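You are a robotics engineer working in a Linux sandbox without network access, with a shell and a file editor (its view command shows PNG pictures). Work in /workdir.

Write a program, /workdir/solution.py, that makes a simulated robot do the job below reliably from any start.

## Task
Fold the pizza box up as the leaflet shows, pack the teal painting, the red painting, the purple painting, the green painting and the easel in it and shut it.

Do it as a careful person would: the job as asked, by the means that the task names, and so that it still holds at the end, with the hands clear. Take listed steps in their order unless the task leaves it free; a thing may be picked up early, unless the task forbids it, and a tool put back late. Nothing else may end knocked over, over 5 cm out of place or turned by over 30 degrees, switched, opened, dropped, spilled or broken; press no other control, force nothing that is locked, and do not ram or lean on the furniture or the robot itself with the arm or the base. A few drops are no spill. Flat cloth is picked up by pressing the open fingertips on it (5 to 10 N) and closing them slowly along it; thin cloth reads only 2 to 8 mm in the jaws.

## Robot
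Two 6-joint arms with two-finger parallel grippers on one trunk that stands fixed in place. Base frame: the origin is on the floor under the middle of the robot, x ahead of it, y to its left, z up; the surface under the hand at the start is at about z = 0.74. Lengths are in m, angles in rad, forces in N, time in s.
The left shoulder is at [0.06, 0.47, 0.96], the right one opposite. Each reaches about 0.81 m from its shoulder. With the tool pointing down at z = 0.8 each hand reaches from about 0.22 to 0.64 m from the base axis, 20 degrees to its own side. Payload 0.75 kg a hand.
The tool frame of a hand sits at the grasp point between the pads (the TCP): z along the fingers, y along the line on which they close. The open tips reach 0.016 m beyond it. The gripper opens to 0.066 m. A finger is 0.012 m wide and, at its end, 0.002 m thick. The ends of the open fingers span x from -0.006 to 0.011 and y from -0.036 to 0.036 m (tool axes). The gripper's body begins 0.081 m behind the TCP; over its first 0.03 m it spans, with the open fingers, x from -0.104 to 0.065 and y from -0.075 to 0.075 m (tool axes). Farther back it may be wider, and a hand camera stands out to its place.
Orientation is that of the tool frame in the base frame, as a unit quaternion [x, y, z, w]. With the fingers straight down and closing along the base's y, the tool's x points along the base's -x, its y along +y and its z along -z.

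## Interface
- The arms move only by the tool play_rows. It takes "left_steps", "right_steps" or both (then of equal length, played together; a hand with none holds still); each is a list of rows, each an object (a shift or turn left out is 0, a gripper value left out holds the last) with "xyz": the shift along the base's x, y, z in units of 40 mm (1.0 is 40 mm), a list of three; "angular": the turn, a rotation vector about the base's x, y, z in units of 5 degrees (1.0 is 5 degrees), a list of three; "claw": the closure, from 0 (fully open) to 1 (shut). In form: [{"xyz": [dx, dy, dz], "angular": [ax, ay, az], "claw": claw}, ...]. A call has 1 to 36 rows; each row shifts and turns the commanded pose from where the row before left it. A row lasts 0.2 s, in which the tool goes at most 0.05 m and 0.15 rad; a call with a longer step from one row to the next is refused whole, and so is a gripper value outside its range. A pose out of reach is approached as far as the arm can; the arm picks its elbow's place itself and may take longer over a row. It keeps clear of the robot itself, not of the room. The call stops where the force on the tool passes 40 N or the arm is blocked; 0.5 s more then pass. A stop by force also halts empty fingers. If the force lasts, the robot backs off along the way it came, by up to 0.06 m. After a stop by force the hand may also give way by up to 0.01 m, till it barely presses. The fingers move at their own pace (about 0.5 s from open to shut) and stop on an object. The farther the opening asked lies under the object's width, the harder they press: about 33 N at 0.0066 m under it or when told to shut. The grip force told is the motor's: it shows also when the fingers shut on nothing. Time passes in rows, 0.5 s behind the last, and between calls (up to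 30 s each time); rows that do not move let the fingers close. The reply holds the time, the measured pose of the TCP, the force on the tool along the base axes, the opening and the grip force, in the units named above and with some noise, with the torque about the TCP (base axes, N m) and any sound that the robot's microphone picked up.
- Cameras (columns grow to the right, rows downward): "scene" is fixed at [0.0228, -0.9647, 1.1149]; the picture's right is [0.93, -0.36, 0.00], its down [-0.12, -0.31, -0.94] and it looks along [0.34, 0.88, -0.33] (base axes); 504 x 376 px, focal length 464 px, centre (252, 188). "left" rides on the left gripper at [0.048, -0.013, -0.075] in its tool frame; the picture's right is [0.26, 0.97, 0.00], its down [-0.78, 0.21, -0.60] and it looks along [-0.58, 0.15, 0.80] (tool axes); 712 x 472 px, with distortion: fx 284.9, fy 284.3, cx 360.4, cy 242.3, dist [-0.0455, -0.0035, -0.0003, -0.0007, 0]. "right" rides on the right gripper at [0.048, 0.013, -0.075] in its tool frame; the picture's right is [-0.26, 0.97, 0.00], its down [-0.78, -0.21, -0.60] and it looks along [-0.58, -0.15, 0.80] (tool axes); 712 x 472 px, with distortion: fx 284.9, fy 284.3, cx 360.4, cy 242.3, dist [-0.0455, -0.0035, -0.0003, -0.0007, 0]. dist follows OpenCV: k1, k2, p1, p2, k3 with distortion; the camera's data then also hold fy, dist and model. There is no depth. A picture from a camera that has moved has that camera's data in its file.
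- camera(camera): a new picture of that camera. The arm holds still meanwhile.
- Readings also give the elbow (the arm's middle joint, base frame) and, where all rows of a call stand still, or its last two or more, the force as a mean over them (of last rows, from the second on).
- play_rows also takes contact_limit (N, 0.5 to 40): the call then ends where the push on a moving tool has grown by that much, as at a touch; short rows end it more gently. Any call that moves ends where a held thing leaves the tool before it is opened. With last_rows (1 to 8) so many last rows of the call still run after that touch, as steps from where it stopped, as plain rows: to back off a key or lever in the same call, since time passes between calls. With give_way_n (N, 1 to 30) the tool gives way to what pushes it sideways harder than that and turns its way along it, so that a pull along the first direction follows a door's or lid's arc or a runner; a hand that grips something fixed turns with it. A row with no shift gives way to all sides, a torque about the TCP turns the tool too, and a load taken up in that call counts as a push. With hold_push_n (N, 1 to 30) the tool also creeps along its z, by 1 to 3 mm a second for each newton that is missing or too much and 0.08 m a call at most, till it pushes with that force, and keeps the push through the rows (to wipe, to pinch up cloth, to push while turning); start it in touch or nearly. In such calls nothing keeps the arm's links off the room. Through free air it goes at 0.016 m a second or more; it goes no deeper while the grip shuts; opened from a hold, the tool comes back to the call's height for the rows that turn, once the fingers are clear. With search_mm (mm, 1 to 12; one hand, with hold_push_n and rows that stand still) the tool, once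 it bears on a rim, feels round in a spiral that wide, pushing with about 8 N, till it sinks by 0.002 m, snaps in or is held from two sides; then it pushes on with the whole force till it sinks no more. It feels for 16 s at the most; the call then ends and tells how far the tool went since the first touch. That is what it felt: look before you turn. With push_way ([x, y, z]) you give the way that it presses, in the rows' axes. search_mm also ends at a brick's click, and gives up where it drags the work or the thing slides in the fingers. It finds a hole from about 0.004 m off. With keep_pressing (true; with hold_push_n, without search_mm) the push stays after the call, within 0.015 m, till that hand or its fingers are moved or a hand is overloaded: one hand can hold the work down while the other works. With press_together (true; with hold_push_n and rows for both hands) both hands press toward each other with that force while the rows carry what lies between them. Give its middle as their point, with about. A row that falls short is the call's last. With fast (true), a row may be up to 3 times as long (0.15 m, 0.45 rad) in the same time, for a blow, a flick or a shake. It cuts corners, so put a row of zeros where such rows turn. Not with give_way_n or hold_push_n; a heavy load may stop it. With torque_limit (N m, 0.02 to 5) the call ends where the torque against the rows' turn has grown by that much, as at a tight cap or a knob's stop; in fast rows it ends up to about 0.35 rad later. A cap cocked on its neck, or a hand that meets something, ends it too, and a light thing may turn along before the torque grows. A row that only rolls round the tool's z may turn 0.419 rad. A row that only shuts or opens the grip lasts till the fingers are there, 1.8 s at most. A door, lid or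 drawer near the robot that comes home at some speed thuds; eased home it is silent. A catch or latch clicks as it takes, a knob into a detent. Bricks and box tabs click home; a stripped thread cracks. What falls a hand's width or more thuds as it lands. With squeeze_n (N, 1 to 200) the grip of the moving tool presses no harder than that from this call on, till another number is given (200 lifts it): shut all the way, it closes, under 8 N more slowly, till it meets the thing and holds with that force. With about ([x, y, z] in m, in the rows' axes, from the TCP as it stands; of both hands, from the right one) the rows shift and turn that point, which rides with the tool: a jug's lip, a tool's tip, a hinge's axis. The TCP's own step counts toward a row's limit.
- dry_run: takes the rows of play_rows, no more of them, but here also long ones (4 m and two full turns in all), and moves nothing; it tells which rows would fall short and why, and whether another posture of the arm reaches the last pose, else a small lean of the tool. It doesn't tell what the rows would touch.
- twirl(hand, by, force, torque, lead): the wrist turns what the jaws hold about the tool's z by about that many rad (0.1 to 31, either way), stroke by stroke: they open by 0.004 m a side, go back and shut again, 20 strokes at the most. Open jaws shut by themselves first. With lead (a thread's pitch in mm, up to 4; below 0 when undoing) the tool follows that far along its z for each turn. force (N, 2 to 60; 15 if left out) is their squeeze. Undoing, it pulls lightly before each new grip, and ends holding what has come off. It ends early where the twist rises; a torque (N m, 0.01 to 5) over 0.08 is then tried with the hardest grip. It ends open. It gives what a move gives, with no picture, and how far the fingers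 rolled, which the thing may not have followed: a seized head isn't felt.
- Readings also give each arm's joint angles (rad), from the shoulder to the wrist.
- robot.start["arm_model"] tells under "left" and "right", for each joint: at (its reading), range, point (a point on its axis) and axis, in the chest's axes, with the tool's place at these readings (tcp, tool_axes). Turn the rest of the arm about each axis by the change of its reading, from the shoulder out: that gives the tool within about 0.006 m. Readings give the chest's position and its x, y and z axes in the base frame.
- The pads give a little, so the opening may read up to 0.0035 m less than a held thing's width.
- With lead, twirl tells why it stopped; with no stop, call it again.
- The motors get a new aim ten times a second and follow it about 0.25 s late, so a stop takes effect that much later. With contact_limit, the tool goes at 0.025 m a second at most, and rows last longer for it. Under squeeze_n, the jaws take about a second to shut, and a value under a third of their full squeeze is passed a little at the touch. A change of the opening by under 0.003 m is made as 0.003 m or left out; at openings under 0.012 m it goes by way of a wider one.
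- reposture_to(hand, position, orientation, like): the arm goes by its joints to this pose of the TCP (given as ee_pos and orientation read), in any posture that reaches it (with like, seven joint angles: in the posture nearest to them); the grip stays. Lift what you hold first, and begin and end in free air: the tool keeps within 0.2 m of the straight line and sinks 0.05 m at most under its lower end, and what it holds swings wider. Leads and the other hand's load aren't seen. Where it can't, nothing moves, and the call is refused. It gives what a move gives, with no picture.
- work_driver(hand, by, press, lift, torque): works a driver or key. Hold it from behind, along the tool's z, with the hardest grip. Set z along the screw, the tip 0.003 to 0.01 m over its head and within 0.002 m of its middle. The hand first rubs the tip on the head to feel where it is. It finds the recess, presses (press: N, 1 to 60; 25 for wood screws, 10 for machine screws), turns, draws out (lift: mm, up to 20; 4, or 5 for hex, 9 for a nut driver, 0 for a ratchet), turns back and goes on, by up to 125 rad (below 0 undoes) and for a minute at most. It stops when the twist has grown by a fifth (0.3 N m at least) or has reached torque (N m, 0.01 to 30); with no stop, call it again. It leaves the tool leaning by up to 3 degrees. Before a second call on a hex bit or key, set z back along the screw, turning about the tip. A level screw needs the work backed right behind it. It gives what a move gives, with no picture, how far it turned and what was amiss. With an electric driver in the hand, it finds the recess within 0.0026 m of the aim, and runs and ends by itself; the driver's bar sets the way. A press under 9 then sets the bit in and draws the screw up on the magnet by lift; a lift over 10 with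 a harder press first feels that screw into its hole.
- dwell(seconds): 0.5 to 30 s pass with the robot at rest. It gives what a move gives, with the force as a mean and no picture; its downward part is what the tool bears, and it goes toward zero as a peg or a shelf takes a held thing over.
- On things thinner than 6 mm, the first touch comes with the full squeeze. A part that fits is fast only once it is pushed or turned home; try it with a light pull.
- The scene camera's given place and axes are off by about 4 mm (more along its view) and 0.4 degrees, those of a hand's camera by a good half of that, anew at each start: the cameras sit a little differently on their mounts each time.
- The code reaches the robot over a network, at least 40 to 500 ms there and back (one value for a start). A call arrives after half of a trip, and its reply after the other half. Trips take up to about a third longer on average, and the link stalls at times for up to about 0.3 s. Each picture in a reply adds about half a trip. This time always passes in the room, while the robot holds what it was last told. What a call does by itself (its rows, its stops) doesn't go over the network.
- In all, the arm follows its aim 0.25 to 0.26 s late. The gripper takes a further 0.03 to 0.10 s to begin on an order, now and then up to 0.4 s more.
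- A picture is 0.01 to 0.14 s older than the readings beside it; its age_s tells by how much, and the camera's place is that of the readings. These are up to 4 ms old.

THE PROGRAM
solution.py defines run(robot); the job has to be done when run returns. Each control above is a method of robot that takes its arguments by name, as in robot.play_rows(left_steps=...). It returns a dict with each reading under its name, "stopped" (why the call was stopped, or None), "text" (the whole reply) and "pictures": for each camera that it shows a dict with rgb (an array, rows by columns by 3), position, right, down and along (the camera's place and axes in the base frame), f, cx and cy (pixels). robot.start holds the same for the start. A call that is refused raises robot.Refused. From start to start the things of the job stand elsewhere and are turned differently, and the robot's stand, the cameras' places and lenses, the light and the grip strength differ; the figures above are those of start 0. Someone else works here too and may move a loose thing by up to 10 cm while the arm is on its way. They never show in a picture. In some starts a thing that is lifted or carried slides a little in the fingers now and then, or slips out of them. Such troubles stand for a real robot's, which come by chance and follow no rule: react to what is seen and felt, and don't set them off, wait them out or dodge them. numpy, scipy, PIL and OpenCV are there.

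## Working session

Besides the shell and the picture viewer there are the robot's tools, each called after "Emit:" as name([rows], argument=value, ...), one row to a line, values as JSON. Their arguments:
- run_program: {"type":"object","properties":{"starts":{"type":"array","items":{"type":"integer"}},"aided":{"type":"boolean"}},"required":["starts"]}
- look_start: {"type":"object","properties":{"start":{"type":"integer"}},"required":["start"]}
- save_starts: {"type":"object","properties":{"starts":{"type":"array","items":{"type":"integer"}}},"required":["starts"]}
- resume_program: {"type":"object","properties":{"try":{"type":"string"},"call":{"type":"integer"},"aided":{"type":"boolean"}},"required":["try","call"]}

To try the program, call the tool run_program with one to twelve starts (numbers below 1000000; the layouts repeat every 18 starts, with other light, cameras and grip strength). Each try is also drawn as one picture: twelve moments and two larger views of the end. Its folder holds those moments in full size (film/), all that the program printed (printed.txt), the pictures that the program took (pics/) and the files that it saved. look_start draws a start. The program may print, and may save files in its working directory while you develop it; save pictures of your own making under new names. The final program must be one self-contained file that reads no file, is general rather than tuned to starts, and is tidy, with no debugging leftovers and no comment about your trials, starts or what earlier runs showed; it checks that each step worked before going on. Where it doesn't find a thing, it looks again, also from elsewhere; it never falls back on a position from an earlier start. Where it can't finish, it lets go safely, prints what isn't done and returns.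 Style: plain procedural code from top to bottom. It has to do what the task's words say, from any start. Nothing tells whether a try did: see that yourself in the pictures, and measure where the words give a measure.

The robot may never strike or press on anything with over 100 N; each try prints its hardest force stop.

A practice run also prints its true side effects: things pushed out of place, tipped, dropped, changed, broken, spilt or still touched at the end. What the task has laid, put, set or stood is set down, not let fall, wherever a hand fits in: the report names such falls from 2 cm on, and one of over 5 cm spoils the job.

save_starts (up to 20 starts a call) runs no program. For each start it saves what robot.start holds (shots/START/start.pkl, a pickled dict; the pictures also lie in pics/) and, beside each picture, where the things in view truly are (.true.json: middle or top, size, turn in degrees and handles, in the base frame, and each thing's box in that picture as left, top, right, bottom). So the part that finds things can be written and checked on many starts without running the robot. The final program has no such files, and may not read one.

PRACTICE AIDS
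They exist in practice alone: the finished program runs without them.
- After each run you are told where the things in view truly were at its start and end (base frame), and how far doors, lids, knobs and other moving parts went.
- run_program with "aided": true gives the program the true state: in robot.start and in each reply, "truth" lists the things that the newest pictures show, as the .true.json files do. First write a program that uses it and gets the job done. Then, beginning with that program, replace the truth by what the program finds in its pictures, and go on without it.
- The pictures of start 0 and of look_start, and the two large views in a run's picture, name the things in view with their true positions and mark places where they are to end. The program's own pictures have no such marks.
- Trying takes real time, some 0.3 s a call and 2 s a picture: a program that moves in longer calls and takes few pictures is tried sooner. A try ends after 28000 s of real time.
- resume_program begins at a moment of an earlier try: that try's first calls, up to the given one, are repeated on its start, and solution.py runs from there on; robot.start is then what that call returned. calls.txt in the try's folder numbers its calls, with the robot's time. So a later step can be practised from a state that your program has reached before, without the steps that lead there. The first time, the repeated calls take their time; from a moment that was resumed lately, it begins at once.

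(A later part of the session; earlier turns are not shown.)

View /workdir/tmp/a.png

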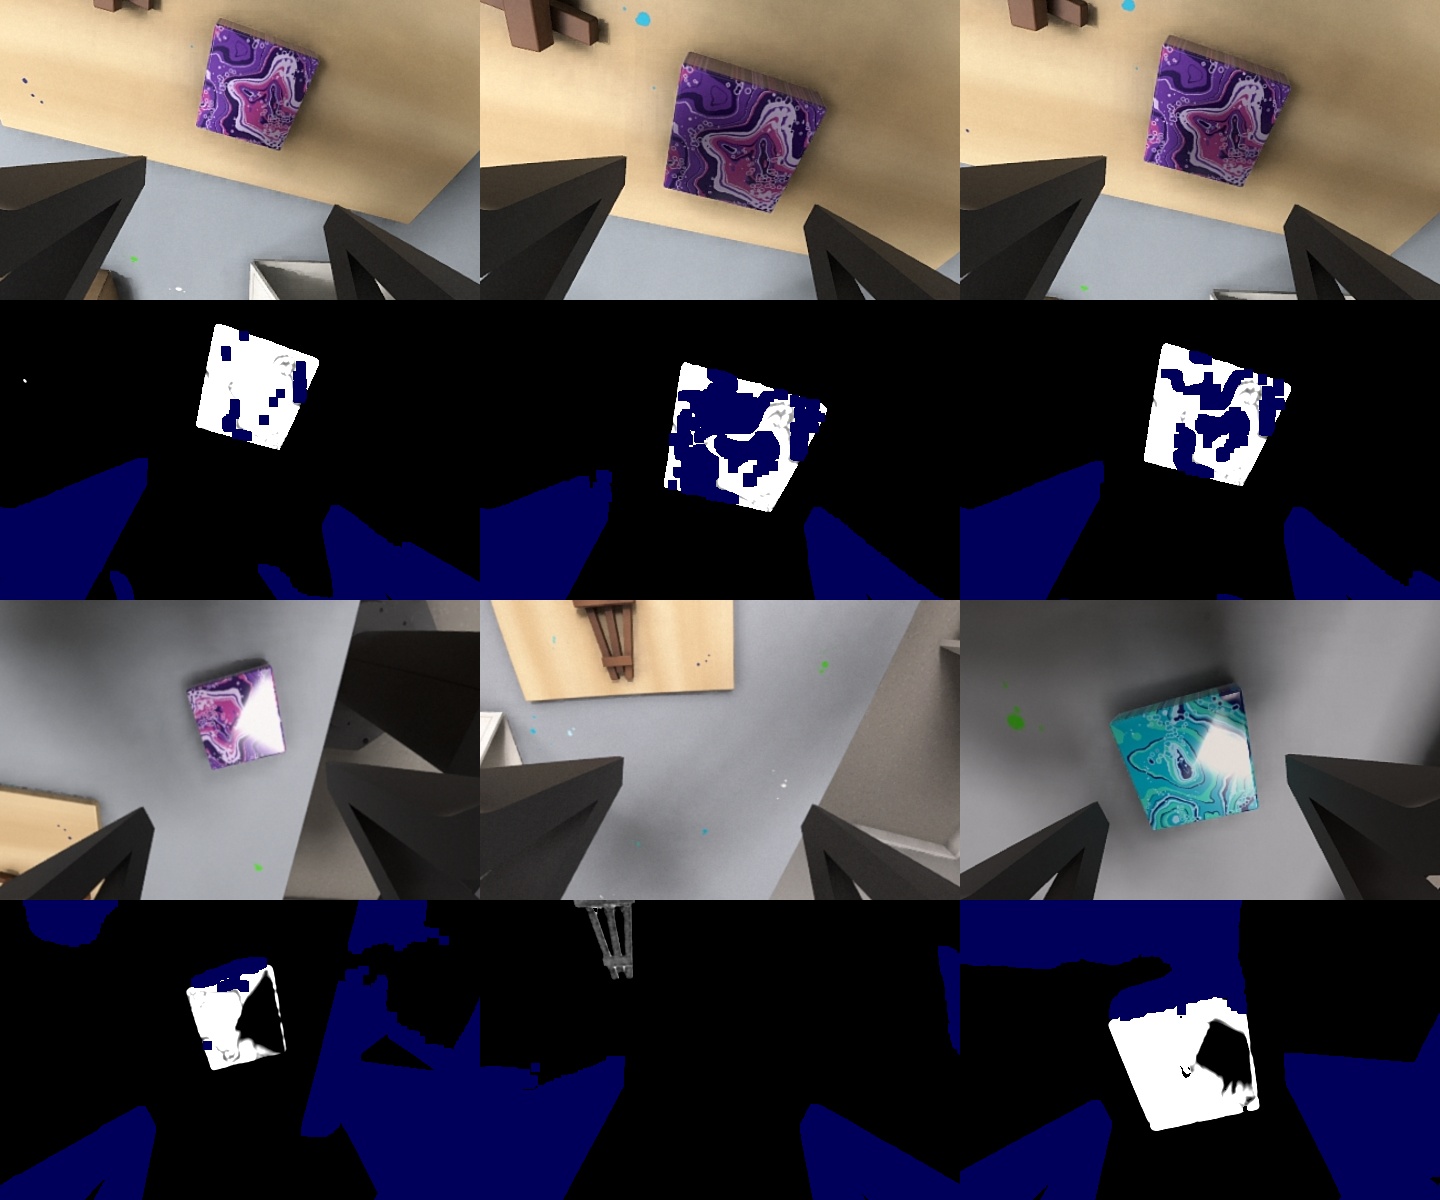

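```bash
cd /workdir && ls && ls src dev | head -100 && wc -l src/*.py && cat mk.sh && cat dev/z1.py && cat src/dev.py
```

```text
__pycache__
dev
last.sh
mk.sh
pics
runs
shots
show.sh
solution.py
src
start0
tmp
dev:
boxm.py
e1.py
e2.py
e3.py
kin.py
none.py
x1.py
x10.py
x11.py
x12.py
x13.py
x14.py
x15.py
x16.py
x17.py
x18.py
x19.py
x2.py
x20.py
x21.py
x22.py
x23.py
x24.py
x25.py
x26.py
x27.py
x28.py
x29.py
x3.py
x30.py
x31.py
x32.py
x33.py
x34.py
x35.py
x36.py
x37.py
x4.py
x5.py
x6.py
x7.py
x8.py
x9.py
y1.py
y2.py
y3.py
y4.py
y5.py
z1.py

src:
a_core.py
b_box.py
b_track.py
c_survey.py
dev.py
e_fold.py
f_hem.py
g_lid.py
h_find.py
i_pack.py
j_main.py
   367 src/a_core.py
   260 src/b_box.py
   113 src/b_track.py
   197 src/c_survey.py
   167 src/dev.py
   441 src/e_fold.py
   178 src/f_hem.py
   197 src/g_lid.py
   115 src/h_find.py
   191 src/i_pack.py
    29 src/j_main.py
  2255 total
#!/bin/bash
# usage: mk.sh exp.py [checkpoint.pkl | runfolder call]
cd /workdir
{ cat src/[a-c]_*.py; cat src/[e-y]_*.py 2>/dev/null; cat src/dev.py
if [ -n "$3" ]; then python3 -c "
import pickle,base64
print('CK = %r' % base64.b64encode(pickle.load(open('runs/$2/cks.pkl','rb'))[$3]).decode())"
elif [ -n "$2" ]; then echo "CK = '$(base64 -w0 $2)'"; else echo "CK = None"; fi
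cat $1; } > solution.py
python3 -m py_compile solution.py
def experiment(job):
    DEV.max_stops=12; DEV.until=1798690768; t0=time.time()
    c=np.array(DEV.truth['pizza box']['centre'][:2])
    only=min(np.linalg.norm(c-p) for p in ([0.431,-0.329],[0.386,-0.319],[0.336,-0.337],[0.44,-0.277]))<0.006
    print('began',time.strftime('%H:%M:%S'),only)
    survey(job); look(job,'scene'); set_gauge(job); checkpoint(job,'cal')
    if not only:
        fold_sides(job); checkpoint(job,'sides')
        fold_ears(job); checkpoint(job,'ears')
        fold_front(job); checkpoint(job,'front')
        fold_wings(job); crease_back(job); checkpoint(job,'back')
    pack_things(job); checkpoint(job,'packed')
    if not only:
        close_box(job)
    withdraw(job); look(job,'scene'); checkpoint(job,'end'); print('real',time.time()-t0,'cpu',time.process_time())


# ---------------------------------------------------------------- dev helpers
import pickle, base64, time
np.set_printoptions(suppress=True, precision=1, linewidth=220)
NAMES = {"front wall": "front", "wall top": "top", "inner wall": "inner", "back wall": "back", "lid": "lid", "lid flap": "flap"}
for _a, _b in (("left", "far"), ("right", "near")):
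    for _c, _d in (("side", "side"), ("front ear", "front ear"), ("back ear", "back ear"), ("lid wing", "wing")):
        NAMES[_a + " " + _c] = _b + " " + _d
DEV = SimpleNamespace(until=1e99, stops=0, max_stops=1, calls=0, log=[], truth={}, fresh={}, views=[], job=None)

def note_truth(reply):
    if "truth" in reply:
        DEV.fresh = {t["name"]: t for t in reply["truth"]}
        DEV.truth.update(DEV.fresh)

def true_place():
    b = DEV.truth["pizza box"]
    return np.r_[b["centre"][:2], np.radians(b["yaw"] % 360 - 180)]

def true_folds():
    return {NAMES[n[10:]]: t["now"] for n, t in DEV.fresh.items() if "now" in t}

def tstr():
    if "pizza box" not in DEV.truth: return ""
    b = DEV.truth["pizza box"]
    sh = lambda n: "".join(w[0] for w in n.split()) if " " in n else n
    return "box %.0f %.0f %.0f yaw %.0f tilt %s | " % (*(np.array(b["centre"]) * 1e3), b["yaw"] % 360 - 180, b["tilt"]) + " ".join("%s=%.0f" % (sh(n), v) for n, v in sorted(true_folds().items()) if abs(v) > 0.5)

def wrap(robot):
    def mk(name):
        def call(**kw):
            if time.time() > DEV.until: print("FAILED real time", DEV.calls); raise SystemExit
            r = getattr(robot, name)(**kw)
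            DEV.calls += 1
            note_truth(r)
            if r.get("stopped"):
                print("  STOP", DEV.calls, r["stopped"][:90]); DEV.stops += "held thing" not in r["stopped"]
                if DEV.stops > DEV.max_stops: raise SystemExit
            for line in r["text"].split("\n"):
                if name != "dry_run" and any(w in line.lower() for w in ("sound","hear","short","click","micro","thud","crack","snap")): print("  TXT", DEV.calls, line[:200])
            DEV.log.append((DEV.calls, name, {k: v for k, v in r.items() if k not in ("pictures", "text", "truth")},
                            {h: (a.command, a.side.copy(), a.lag.copy()) for h, a in DEV.job.arms.items()} if DEV.job else None))
            return r
        return call
    note_truth(robot.start)
    return SimpleNamespace(start=robot.start, Refused=robot.Refused, **{n: mk(n) for n in ("play_rows", "camera", "dwell", "dry_run", "reposture_to")})

def checkpoint(job, name):
    auto_ck(job)
    print("CHECKPOINT", name, "call", DEV.calls, "t %.0f" % job.reply["time_s"], tstr())

def restore(robot):
    d, DEV.calls, tr = pickle.loads(base64.b64decode(CK))
    DEV.truth = {**tr, **DEV.truth}
    job = SimpleNamespace(**{"clicked": False, "things": {}, **d}, robot=robot, matches=[])
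    if "left_ee_pos" in robot.start: take_reply(job, robot.start)
    DEV.job = job
    for a in job.arms.values():
        if not hasattr(a, "anchor"): a.aim = a.anchor = None
    return job

DEV.cks = {}
def auto_ck(job):
    DEV.cks[DEV.calls] = pickle.dumps(({k: v for k, v in vars(job).items() if k not in ("robot", "reply", "matches", "views")}, DEV.calls, DEV.truth))
_play = play
def play(job, *a, **k):
    DEV.job = job
    r = _play(job, *a, **k); auto_ck(job)
    return r

def dump():
    pickle.dump(DEV.cks, open("cks.pkl", "wb"))
    pickle.dump(DEV.log, open("log.pkl", "wb"))
    pickle.dump(DEV.views, open("views.pkl", "wb"))

def tipbox(job, hand):
    p, r = true_pose(job.arms[hand]); R, t = box_frame(job.place)
    return R.T @ (p + TIP * r[:, 2] - t) * 1e3

def say(job, tag, hand="right"):
    a = job.arms[hand]
    print(DEV.calls, tag, "tip", tipbox(job, hand), "op %.1f" % (a.opening * 1e3), "F", box_frame(job.place)[0].T @ a.force, tstr())

_look = look
def look(job, camera):
    v = _look(job, camera); auto_ck(job)
    DEV.views.append(dict(call=DEV.calls, camera=camera, rgb=v.rgb, lens=v.lens, dist=v.dist, pos=v.pos, rot=v.rot, truth=dict(DEV.truth), fresh=list(DEV.fresh),
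                          place=getattr(job, "place", None), folds=dict(getattr(job, "folds", {})), hands={h: (*true_pose(a), a.opening) for h, a in job.arms.items()}))
    return v

def relocate_flat(job, h, target=(0,0,0)):
    v = look(job, h); m = match_blank(v, job.place, sure=True)
    def f(x):
        R, t = box_frame(x); return ((project(v, m.local @ R.T + t)[0] - m.target) * m.normals).sum(axis=1)
    job.place = least_squares(f, job.place, x_scale=[1, 1, 5]).x
def leanof(job,h,out,up):
    r=true_pose(job.arms[h])[1]; return np.degrees(np.arctan2(r[:,2]@out,-r[:,2]@up))
def tips(job,h):
    p, r = true_pose(job.arms[h]); R, t = box_frame(job.place); o=job.arms[h].opening
    return [R.T @ (p + r@[TIP_X,s*o/2,TIP] - t) * 1e3 for s in (-1,1)]
def say2(job,tag,h='right'):
    a=job.arms[h]; t=tips(job,h)
    print(DEV.calls, tag, t[0], t[1], "op %.1f gf %.1f" % (a.opening * 1e3, job.reply[h+'_finger_force']), "F", box_frame(job.place)[0].T @ a.force, tstr().replace('tilt 0 ',''))

def run(robot):
    try: experiment(restore(wrap(robot)) if CK else make_job(wrap(robot)))
    except (Failed, SystemExit) as e: print("FAILED", e)
    finally: dump()

def true_state(job):
    folds = dict(job.folds); folds.update({NAMES[n[10:]]: t["now"] for n, t in DEV.truth.items() if "now" in t})
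    seen = [("floor" if n == "pizza box" else NAMES[n[10:]], t["centre"]) for n, t in DEV.fresh.items() if n == "pizza box" or "now" in t]
    names = {n for n, _ in seen} | {"floor"}
    def whole(n): return n == "floor" or (n in names and whole(PANELS[n].parent))
    seen = [(n, c) for n, c in seen if whole(n)]
    def f(x):
        fr = panel_frames(x, folds)
        return np.r_[np.concatenate([(fr[n][0] @ np.r_[(PANELS[n].outline.min(0) + PANELS[n].outline.max(0)) / 2, 0.0015] + fr[n][1])[:2] - c[:2] for n, c in seen] + [[]]), (x - true_place()) * [0.3, 0.3, 0.03]]
    return least_squares(f, true_place()).x, folds
def set_gauge(job):
    job.gauge = true_state(job)[0], np.array(job.place)
def gauged(job):
    (t0, c0), (t, folds) = job.gauge, true_state(job)
    return np.r_[c0[:2] + turn(EZ, c0[2] - t0[2])[:2, :2] @ (t[:2] - t0[:2]), t[2] + c0[2] - t0[2]], folds
def report(job, tag, fit, free):
    if "pizza box" not in DEV.truth or not hasattr(job, "gauge"):
        print(DEV.calls, tag, fit.place * [1e3, 1e3, 57.3], "n%d s%.2f" % (fit.count, fit.share), {k: round(fit.folds[k]) for k in free or {}}); return
    place, folds = gauged(job); DEV.views[-1]["true"] = place, folds
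    print(DEV.calls, tag, "%.0f %.0f y%.0f" % tuple(fit.place * [1e3, 1e3, 57.3]), "err", (fit.place - place) * [1e3, 1e3, 57.3], "n%d s%.2f d%.1f" % (fit.count, fit.share, fit.doubt[:2].max() * 1e3),
          " ".join("%s %.0f/%.0f" % ("".join(w[0] for w in k.split()), fit.folds[k], folds[k]) for k in free or {}))
def say2(job,tag,h='right'):
    a=job.arms[h]; p, r = true_pose(a); R, t = box_frame(gauged(job)[0] if "pizza box" in DEV.truth and hasattr(job, "gauge") else job.place)
    t=[R.T @ (p + r@[TIP_X,s*a.opening/2,TIP] - t) * 1e3 for s in (-1,1)]
    f=lambda v: " ".join("%.0f" % x for x in v[:2]) + " %.1f" % v[2]
    print(DEV.calls, tag, "[%s][%s] op%.0f gf%.0f F[%.0f %.0f %.0f]" % (f(t[0]), f(t[1]), a.opening * 1e3, job.reply[h+'_finger_force'], *(R.T @ a.force)), tstr().replace('tilt 0 ','').replace('box ',''))
TIP_X=0.004

def tstr():
    if "pizza box" not in DEV.truth: return ""
    b = DEV.truth["pizza box"]; f=dict.fromkeys(CREASES,0); f.update({NAMES[n[10:]]: t["now"] for n, t in DEV.truth.items() if "now" in t})
    return "%.0f %.0f y%.0f t%s | " % (*(np.array(b["centre"][:2]) * 1e3), b["yaw"] % 360 - 180, b["tilt"]) + " ".join(
        k + ",".join("%.0f" % f[n] for n in names) for k, names in (("s",("far side","near side")),("fe",("far front ear","near front ear")),("be",("far back ear","near back ear")),("F",("front","top","inner")),("w",("far wing","near wing","flap")),("L",("back","lid"))) if any(abs(f[n])>0.5 for n in names) and not (k in ("s","fe","F") and f["inner"]>85 and abs(f["top"]-90)<3))

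def tell(job,tag,left,right):
    place,f=gauged(job); j=moved(job,place); L=job.arms['left']; Rr=job.arms['right']; R=box_frame(place)[0]
    c=fingertip(j,'left',left[0]); a=f['back']+f['lid']; d=c-on_lid(f['back'],f['lid'],0.174); B=fingertip(j,'right',right[0])
    e=on_lid(f['back'],f['lid'],0.174)+0.0407*ray(180-a-f['flap'])
    print(DEV.calls,tag,'b%.0f a%.0f f%.0f rho%.0f gap%.1f'%(f['back'],a,f['flap'],1e3*d@ray(180-a-f['flap']),1e3*d@ray(270-a-f['flap'])-1.5),'c',c*1e3,'e',e*1e3,'B',B*1e3,'FL',(R.T@L.force)[1:],'FR',(R.T@Rr.force)[1:],'box',1e3*(place-job.place)[:2],'t',DEV.truth['pizza box']['tilt'])

_print = print
def print(*a, **k):
    if DEV.job is None and __name__ in ("solution",) and not DEV.calls: return _print(*a, **k)
    with open("dev.txt", "a") as f: _print(*a, file=f)
    if a and str(a[0]).startswith("FAILED") or len(a) > 1 and a[0] == "CHECKPOINT" and a[1] in ("back", "end", "packed"): _print(*a)

def true_thing(job, name):
    t = DEV.truth[name]; (t0, c0) = job.gauge
    return np.r_[c0[:2] + turn(EZ, c0[2] - t0[2])[:2, :2] @ (np.array(t["centre"][:2]) - t0[:2]), t["foot_top_z"][0]], t["yaw"], t["tilt"]
def tell_thing(job, name, tag):
    th = job.things[name]; s = ""
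    if name in DEV.truth and hasattr(job, "gauge"):
        p, yaw, tilt = true_thing(job, name); s = "err %s y%.0f tilt %s" % ((th.foot - p) * 1e3, (np.degrees(th.yaw) - yaw + 45) % 90 - 45, tilt)
    print(DEV.calls, tag, name[:5], th.foot * 1e3, "y%.0f s%.2f" % (np.degrees(th.yaw), th.score), "box", box_coordinates(job, th.foot), s)
def say_grip(job, hand, name, tag):
    a = job.arms[hand]; p, r = true_pose(a)
    print(DEV.calls, tag, hand, "tip", (p + tip_lever(r, 0, 0)) * 1e3, "op %.1f" % (a.opening * 1e3), "F", a.force, "t %.0f" % job.reply["time_s"])
```

```bash
cd /workdir && cat src/a_core.py
```

```text
"""Fold a pizza box from its flat blank, pack four paintings and an easel in it, and shut it."""
import re
from types import SimpleNamespace

import cv2
import numpy as np
from scipy.ndimage import map_coordinates
from scipy.optimize import least_squares
from scipy.spatial.distance import cdist
from scipy.spatial.transform import Rotation

HANDS = ("left", "right")
JOINTS = [0, 1, 3, 4, 5, 6]     # the third of the seven listed joints is a dummy
TABLE = 0.74
TIP = 0.0152                    # the fingertips lie this far beyond the TCP
JAW = 0.066
EX, EY, EZ = np.eye(3)
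DOWN = np.diag([-1.0, 1.0, -1.0])
BODY_X = 0.185                  # the hands have to stay ahead of the robot's body
SHADE_X = 0.215                 # nearer than this, the body hides or darkens the table
BOARD = np.array([0.3, 0.22, 0.009])
LEAFLET_X = 0.53                # beyond this the leaflet stands, leaning back
HULL = np.array([[0, 78, -72], [0, -78, -72], [0, 78, -96], [0, -78, -96], [60, 0, -75], [-104, 0, -120], [0, 0, 15]]) / 1000
# Balls that cover a hand: middle in the tool frame, radius.
BALLS = np.array([[4, 0, 2, 14], [0, 0, -35, 32], [0, 55, -84, 30], [0, -55, -84, 30], [0, 0, -84, 32], [52, 0, -82, 28],
                  [-50, 0, -120, 32], [-82, 0, -120, 30], [0, 0, -130, 42], [0, 0, -190, 45]]) / 1000


class Failed(Exception):
    """A step could not be done."""


# ---------------------------------------------------------------- rotations

def turn(axis, angle):
    """Rotation matrix about a unit axis (angle in rad)."""
    x, y, z = axis
    c, s = np.cos(angle), np.sin(angle)
    k = 1 - c
    return np.array([[c + x * x * k, x * y * k - z * s, x * z * k + y * s],
                     [y * x * k + z * s, c + y * y * k, y * z * k - x * s],
                     [z * x * k - y * s, z * y * k + x * s, c + z * z * k]])


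def deg(axis, angle):
    return turn(axis, np.radians(angle))


def from_vec(vec):
    angle = np.linalg.norm(vec)
    return turn(np.asarray(vec) / angle, angle) if angle > 1e-12 else np.eye(3)


def to_vec(rot):
    vec = 0.5 * np.array([rot[2, 1] - rot[1, 2], rot[0, 2] - rot[2, 0], rot[1, 0] - rot[0, 1]])
    sine, cosine = np.linalg.norm(vec), 0.5 * (np.trace(rot) - 1)
    if cosine < -0.9:
        return Rotation.from_matrix(rot).as_rotvec()
    return vec * (np.arctan2(sine, cosine) / sine) if sine > 1e-12 else vec


def nearest_rotation(matrix):
    u, _, vt = np.linalg.svd(matrix)
    return u @ vt


def unit(vec):
    return np.asarray(vec, float) / np.linalg.norm(vec)


def mm(*values):
    return np.array(values, float) / 1000


# ---------------------------------------------------------------- arm model

# The tool rests short of its command: per joint by friction (against the last motion) and by sag.
# Parameters: command offset (6), friction (6), sag per N m (4), friction per N m (2).
LAG_GUESS = 1e-3 * np.array([0, 0, 0, 0, 0, 0, 2.4, 4, 8.3, 2.2, 3.6, 2.6, -2.1, -2.4, -11, -6, 1.25, -0.55])
LAG_SPREAD = 1e-3 * np.array([4, 4, 4, 10, 10, 10, 1, 2.5, 2.5, 1, 1.5, 1, 0.4, 0.6, 3, 2, 0.3, 0.3])
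# The readings are off by joint zeros (6) and flex per N m (2); the camera by its mount (3 + 3).
FLAW_GUESS = np.r_[np.zeros(6), -0.0008, -0.0014, np.zeros(6)]
FLAW_SPREAD = np.r_[0.01, 0.015, 0.015, 0.04, 0.04, 0.05, 0.0006, 0.001, [0.002] * 3, [0.004] * 3]
STIFFNESS = np.array([215, 215, 200, 45, 48, 35.0])     # N m / rad


def make_arm(start, hand):
    model = start["arm_model"][hand]
    chest, origin = np.array(start["chest axes"]).T, np.array(start["chest position"])
    axes = np.array(model["axis"])[JOINTS] @ chest.T
    arm = SimpleNamespace(
        hand=hand, at=np.array(model["at"])[JOINTS], limits=np.array(model["range"])[JOINTS],
        points=np.array(model["point"])[JOINTS] @ chest.T + origin,
        axes=axes / np.linalg.norm(axes, axis=1)[:, None], tcp=chest @ model["tcp"] + origin,
        tool=nearest_rotation(chest @ np.array(model["tool_axes"]).T),
        flaw=FLAW_GUESS.copy(), lag=LAG_GUESS.copy(), lag_cov=np.diag(LAG_SPREAD ** 2), side=np.zeros(6),
        aim=None, anchor=None)
    read_arm(arm, start)
    arm.command = command_for(arm, arm.q)
    arm.claw = 1 - arm.opening / JAW
    return arm


def chain(arm, q):
    """TCP position and rotation, and each joint's point and axis, at these joint angles."""
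    rot, shift, points, axes = np.eye(3), np.zeros(3), [], []
    for point, axis, angle in zip(arm.points, arm.axes, q - arm.at):
        points.append(rot @ point + shift)
        axes.append(rot @ axis)
        rot = rot @ turn(axis, angle)
        shift = points[-1] - rot @ point
    return rot @ arm.tcp + shift, rot @ arm.tool, np.array(points), np.array(axes)


def jacobian(pos, points, axes):
    return np.vstack([np.cross(axes, pos - points).T, axes.T])


def solve_joints(arm, pos, rot, q):
    """Joint angles near q for a pose, and what is left of the pose error."""
    for _ in range(50):
        p, r, points, axes = chain(arm, q)
        error = np.r_[pos - p, to_vec(rot @ r.T)]
        if np.abs(error).max() < 2e-5:
            break
        jac = jacobian(p, points, axes)
        step = np.linalg.solve(jac.T @ jac + 1e-5 * np.eye(6), jac.T @ error)
        q = np.clip(q + step * min(1, 0.3 / np.abs(step).max()), *arm.limits.T)
    return q, np.abs(error).max()


def weight_torques(arm, q):
    pos, rot, points, axes = chain(arm, q)
    torques = np.zeros(6)
    for count, centre, mass in ((2, (points[1] + points[2]) / 2, 0.8), (3, (points[2] + points[4]) / 2, 0.9),
                                (6, pos - 0.13 * rot[:, 2], 1.0)):
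        lever = centre - points[:count]
        torques[:count] += 9.81 * mass * (axes[:count, 1] * lever[:, 0] - axes[:count, 0] * lever[:, 1])
    return torques


def joint_error(flaw, torques):
    """True joint angles less the read ones."""
    return flaw[:6] + np.r_[0, flaw[6:8] * (torques[1:3] - [7.0, 4.0]), 0, 0, 0]


def read_arm(arm, reply):
    hand = arm.hand
    arm.read = np.array(reply[hand + "_ee_pos"]), Rotation.from_quat(reply[hand + "_orientation"]).as_matrix()
    arm.q = solve_joints(arm, *arm.read, np.array(reply[hand + "_joint angles"])[JOINTS])[0]
    arm.opening = reply[hand + "_opening"]
    arm.force = np.array(reply[hand + "_ft_force"])


def true_joints(arm):
    return arm.q + joint_error(arm.flaw, weight_torques(arm, arm.q))


def true_pose(arm):
    return chain(arm, true_joints(arm))[:2]


def lag_terms(arm, q, side):
    """Matrix from the lag parameters to the command's lead over the pose (position, rotation)."""
    pos, rot, points, axes = chain(arm, q)
    jac, torques = jacobian(pos, points, axes), weight_torques(arm, q)
    offset = np.eye(6)
    offset[3:, 3:] = rot
    return pos, rot, jac, np.hstack([offset, jac * side, (jac * torques)[:, 1:5], (jac * side * np.abs(torques))[:, 1:3]])


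def command_for(arm, q, wrench=np.zeros(6)):
    """The command for a pose. While the tool presses, friction is not allowed for, so that the force stays steady."""
    pos, rot, jac, terms = lag_terms(arm, q, arm.side * max(1 - np.linalg.norm(wrench[:3]) / 8, 0))
    lead = terms @ arm.lag + jac @ (jac.T @ wrench / STIFFNESS)
    return pos + lead[:3], from_vec(lead[3:]) @ rot


def friction_at(arm, tip, a, b):
    """The force that the joints' friction takes from a fingertip that stands still while the tool turns from a to b."""
    q = solve_joints(arm, a.pos, a.rot, posture_for(arm, a.pos, a.rot))[0]
    side = np.clip((solve_joints(arm, b.pos, b.rot, q)[0] - q) / 0.02, -1, 1)
    lead = side * (arm.lag[6:12] + np.r_[0, arm.lag[16:] * np.abs(weight_torques(arm, q)[1:3]), 0, 0, 0])
    jac = jacobian(tip, *chain(arm, q)[2:])[:3]
    return np.linalg.solve(jac / STIFFNESS @ jac.T, jac @ lead)


def learn_lag(arm):
    """Kalman update of the lag model from a move that ended in free air."""
    pos, rot, _, terms = lag_terms(arm, arm.q, arm.side)
    lead = np.r_[arm.command[0] - pos, to_vec(arm.command[1] @ rot.T)]
    cov = arm.lag_cov + np.diag(np.r_[[0.0005] * 3, [0.001] * 3, np.zeros(12)] ** 2)
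    spread = terms @ cov @ terms.T + np.diag(np.r_[[0.0006] * 3, [0.0025] * 3] ** 2)
    surprise = lead - terms @ arm.lag
    if surprise @ np.linalg.solve(spread, surprise) > 60:
        cov = cov + np.diag(np.r_[surprise[:3], [np.linalg.norm(surprise[3:])] * 3, np.zeros(12)] ** 2)
        spread = terms @ cov @ terms.T + np.diag(np.r_[[0.0006] * 3, [0.0025] * 3] ** 2)
    gain = cov @ terms.T @ np.linalg.inv(spread)
    arm.lag = arm.lag + gain @ surprise
    arm.lag_cov = cov - gain @ terms @ cov


# ---------------------------------------------------------------- motion

def take_reply(job, reply):
    job.reply = reply
    job.clicked |= "click" in reply["text"]
    for arm in job.arms.values():
        read_arm(arm, reply)
    return reply


def pose(pos, rot, opening=None, wrench=np.zeros(6)):
    """A point of a path: true TCP pose, jaw opening, and the force and torque that the tool is to exert."""
    return SimpleNamespace(pos=np.array(pos, float), rot=rot, opening=opening, wrench=wrench)


def commands_along(arm, path):
    """Commanded poses that make the true tool follow a path, with friction and sag allowed for,
    and the rows that each needs: while the tool presses, no joint is to turn fast."""
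    q_true, anchor, commands = true_joints(arm), arm.anchor if arm.aim else arm.q, []
    for point in path:
        before, (q_true, miss) = q_true, solve_joints(arm, point.pos, point.rot, q_true)
        if miss > 0.003:
            raise Failed("the %s arm cannot reach %s" % (arm.hand, np.round(point.pos, 3)))
        q = q_true - joint_error(arm.flaw, weight_torques(arm, q_true))
        reverse = (q - anchor) * arm.side < -0.0015
        onward = ((q - anchor) * arm.side > 0) | ((arm.side == 0) & (np.abs(q - anchor) > 0.0015))
        arm.side = np.where(reverse | onward, np.sign(q - anchor), arm.side)
        anchor = np.where(reverse | onward, q, anchor)
        commands.append((*command_for(arm, q, point.wrench), point.opening, point.wrench.any() * np.abs(q_true - before).max() / 0.07))
    arm.aim, arm.anchor = path[-1], anchor
    return commands


def rows_for(job, paths):
    """The rows of each hand for paths of equal length, and the number of the point that each row goes to."""
    commands = {hand: commands_along(job.arms[hand], path) for hand, path in paths.items()}
    rows, numbers = {hand: [] for hand in paths}, []
    for number, aims in enumerate(zip(*commands.values())):
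        steps = {}
        for hand, (pos, rot, opening, _) in zip(paths, aims):
            arm = job.arms[hand]
            claw = arm.claw if opening is None else float(np.clip(1 - opening / JAW, 0, 1))
            steps[hand] = pos - arm.command[0], to_vec(rot @ arm.command[1].T), claw
            arm.command, arm.claw = (pos, rot), claw
        parts = 1 + int(max(max(np.linalg.norm(shift) / 0.048, np.linalg.norm(spin) / 0.145, aim[3])
                            for (shift, spin, _), aim in zip(steps.values(), aims)))
        numbers += [number] * parts
        for hand, (shift, spin, claw) in steps.items():
            rows[hand] += [{"xyz": (shift / 0.04 / parts).tolist(),
                            "angular": (np.degrees(spin) / 5 / parts).tolist(), "claw": claw}] * parts
    return rows, numbers


def play(job, paths, free=True, carrying=False, **options):
    """Plays one path per hand, a row per point, and tells if it was not stopped. free: the tools end touching nothing stiff.
    Card that slides in the jaws can be taken for a lost load: unless a thing is carried, the paths then go on."""
    count = max(len(path) for path in paths.values())
    paths = {hand: path + path[-1:] * (count - len(path)) for hand, path in paths.items()}
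    rows, numbers = rows_for(job, paths)
    for first in range(0, len(numbers), 36):
        steps = {hand + "_steps": hand_rows[first:first + 36] for hand, hand_rows in rows.items()}
        reply = take_reply(job, job.robot.play_rows(**steps, **options))
        if reply["stopped"] or "out of reach" in reply["text"]:
            for hand in paths:
                arm = job.arms[hand]
                arm.side, arm.aim = np.zeros(6), None
                arm.command, arm.claw = command_for(arm, arm.q), arm.claw if carrying else 1 - arm.opening / JAW
                arm.lag_cov[:6, :6] += np.diag(LAG_SPREAD[:6] ** 2)
            slid = re.search(r"row (\d+).*held thing left", reply["stopped"] or "")
            if slid and not carrying:
                number = numbers[min(first + int(slid[1]), len(numbers)) - 1]
                return play(job, {hand: path[number:] + path[-1:] for hand, path in paths.items()}, free, **options)
            return False
    if free:
        for hand in paths:
            learn_lag(job.arms[hand])
            job.arms[hand].aim = None
    return True


def between(a, b, step, ease=False):
    """Points from a (left out) to b, at most step metres or 6 * step rad apart."""
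    spin = to_vec(b.rot @ a.rot.T)
    size = max(np.linalg.norm(b.pos - a.pos) / step, np.linalg.norm(spin) / min(6 * step, 0.13),
               np.linalg.norm(b.wrench[:3] - a.wrench[:3]) / (1500 * step))
    jaws = a.opening is not None and b.opening is not None
    if jaws:
        size = max(size, abs(b.opening - a.opening) / (2 * step))
    shares = list(np.linspace(0, 1, int(size) + 2)[1:])
    if ease and size > 1:
        shares[-1:] = [1 - 0.4 * shares[0], 1 - 0.1 * shares[0], 1]
    return [pose(a.pos + t * (b.pos - a.pos), from_vec(t * spin) @ a.rot,
                 a.opening + t * (b.opening - a.opening) if jaws else b.opening, a.wrench + t * (b.wrench - a.wrench))
            for t in shares]


def path_through(job, hand, points, step, start=None):
    last, path = start or job.arms[hand].aim or pose(*true_pose(job.arms[hand])), []
    for index, point in enumerate(points):
        path += between(last, point, step, ease=index == len(points) - 1 and step > 0.008)
        last = point
    return path


def move(job, hand, *points, step=0.025, free=True, start=None, **options):
    """Straight moves through the given points."""
    return play(job, {hand: path_through(job, hand, points, step, start)}, free, **options)


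def settle(job, hand, point, tolerance=0.0008):
    """Corrects what is left of the position error in free air."""
    for _ in range(3):
        if np.linalg.norm(true_pose(job.arms[hand])[0] - point.pos) < tolerance:
            break
        play(job, {hand: [point] * 2})


def posture_for(arm, pos, rot):
    """A first guess of the joints for a pose: elbow up, wrist bent down."""
    wrist = pos - 0.2 * rot[:, 2] - arm.points[1]
    q = np.array([np.arctan2(wrist[1], wrist[0]) * arm.axes[0, 2], 0.4, 1.4, 0.0, 1.2, 0.0])
    reached = chain(arm, q)[1]
    lean = np.cross(reached[:, 2], rot[:, 2])
    spin = to_vec(rot @ (from_vec(lean) @ reached).T)
    q[5] = np.clip(spin @ rot[:, 2] * np.sign(chain(arm, q)[3][5] @ reached[:, 2]), -3, 3)
    return q


def balls_of(arm, q):
    """Middles and radii of balls that cover a hand and its forearm."""
    pos, rot, points, _ = chain(arm, q)
    forearm = points[4] + np.linspace(0, 1, 6)[:, None] * (points[2] - points[4])
    return np.vstack([pos + BALLS[:, :3] @ rot.T, forearm]), np.r_[BALLS[:, 3], [0.045] * 6]


def balls_now(job, hand):
    return balls_of(job.arms[hand], true_joints(job.arms[hand]))


def balls_along(arm, points):
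    """The balls that cover an arm at all these poses."""
    q, balls = posture_for(arm, points[0].pos, points[0].rot), []
    for point in points:
        q = solve_joints(arm, point.pos, point.rot, q)[0]
        balls.append(balls_of(arm, q))
    return np.vstack([middles for middles, _ in balls]), np.concatenate([radii for _, radii in balls])


def gap_between(a, b):
    return (cdist(a[0], b[0]) - a[1][:, None] - b[1][None]).min()


def ease_of(arm, points, other=None):
    """The least room (rad) along a path to a joint limit, a singular posture, the robot's body or the other
    arm's balls; below 0: no way."""
    q, room = posture_for(arm, points[0].pos, points[0].rot), 0.5
    for point in points[:1] + [p for a, b in zip(points, points[1:]) for p in between(a, b, 0.03)]:
        q, miss = solve_joints(arm, point.pos, point.rot, q)
        if miss > 0.001:
            return -1 - miss
        gap = (point.pos + HULL @ point.rot.T)[:, 0].min() - BODY_X
        if other:
            gap = min(gap, gap_between(balls_of(arm, q), other) / 2)
        room = min(room, (q - arm.limits[:, 0]).min(), (arm.limits[:, 1] - q).min(), q[2] - 0.4, abs(q[4]) - 0.15, 20 * gap)
    return room
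```

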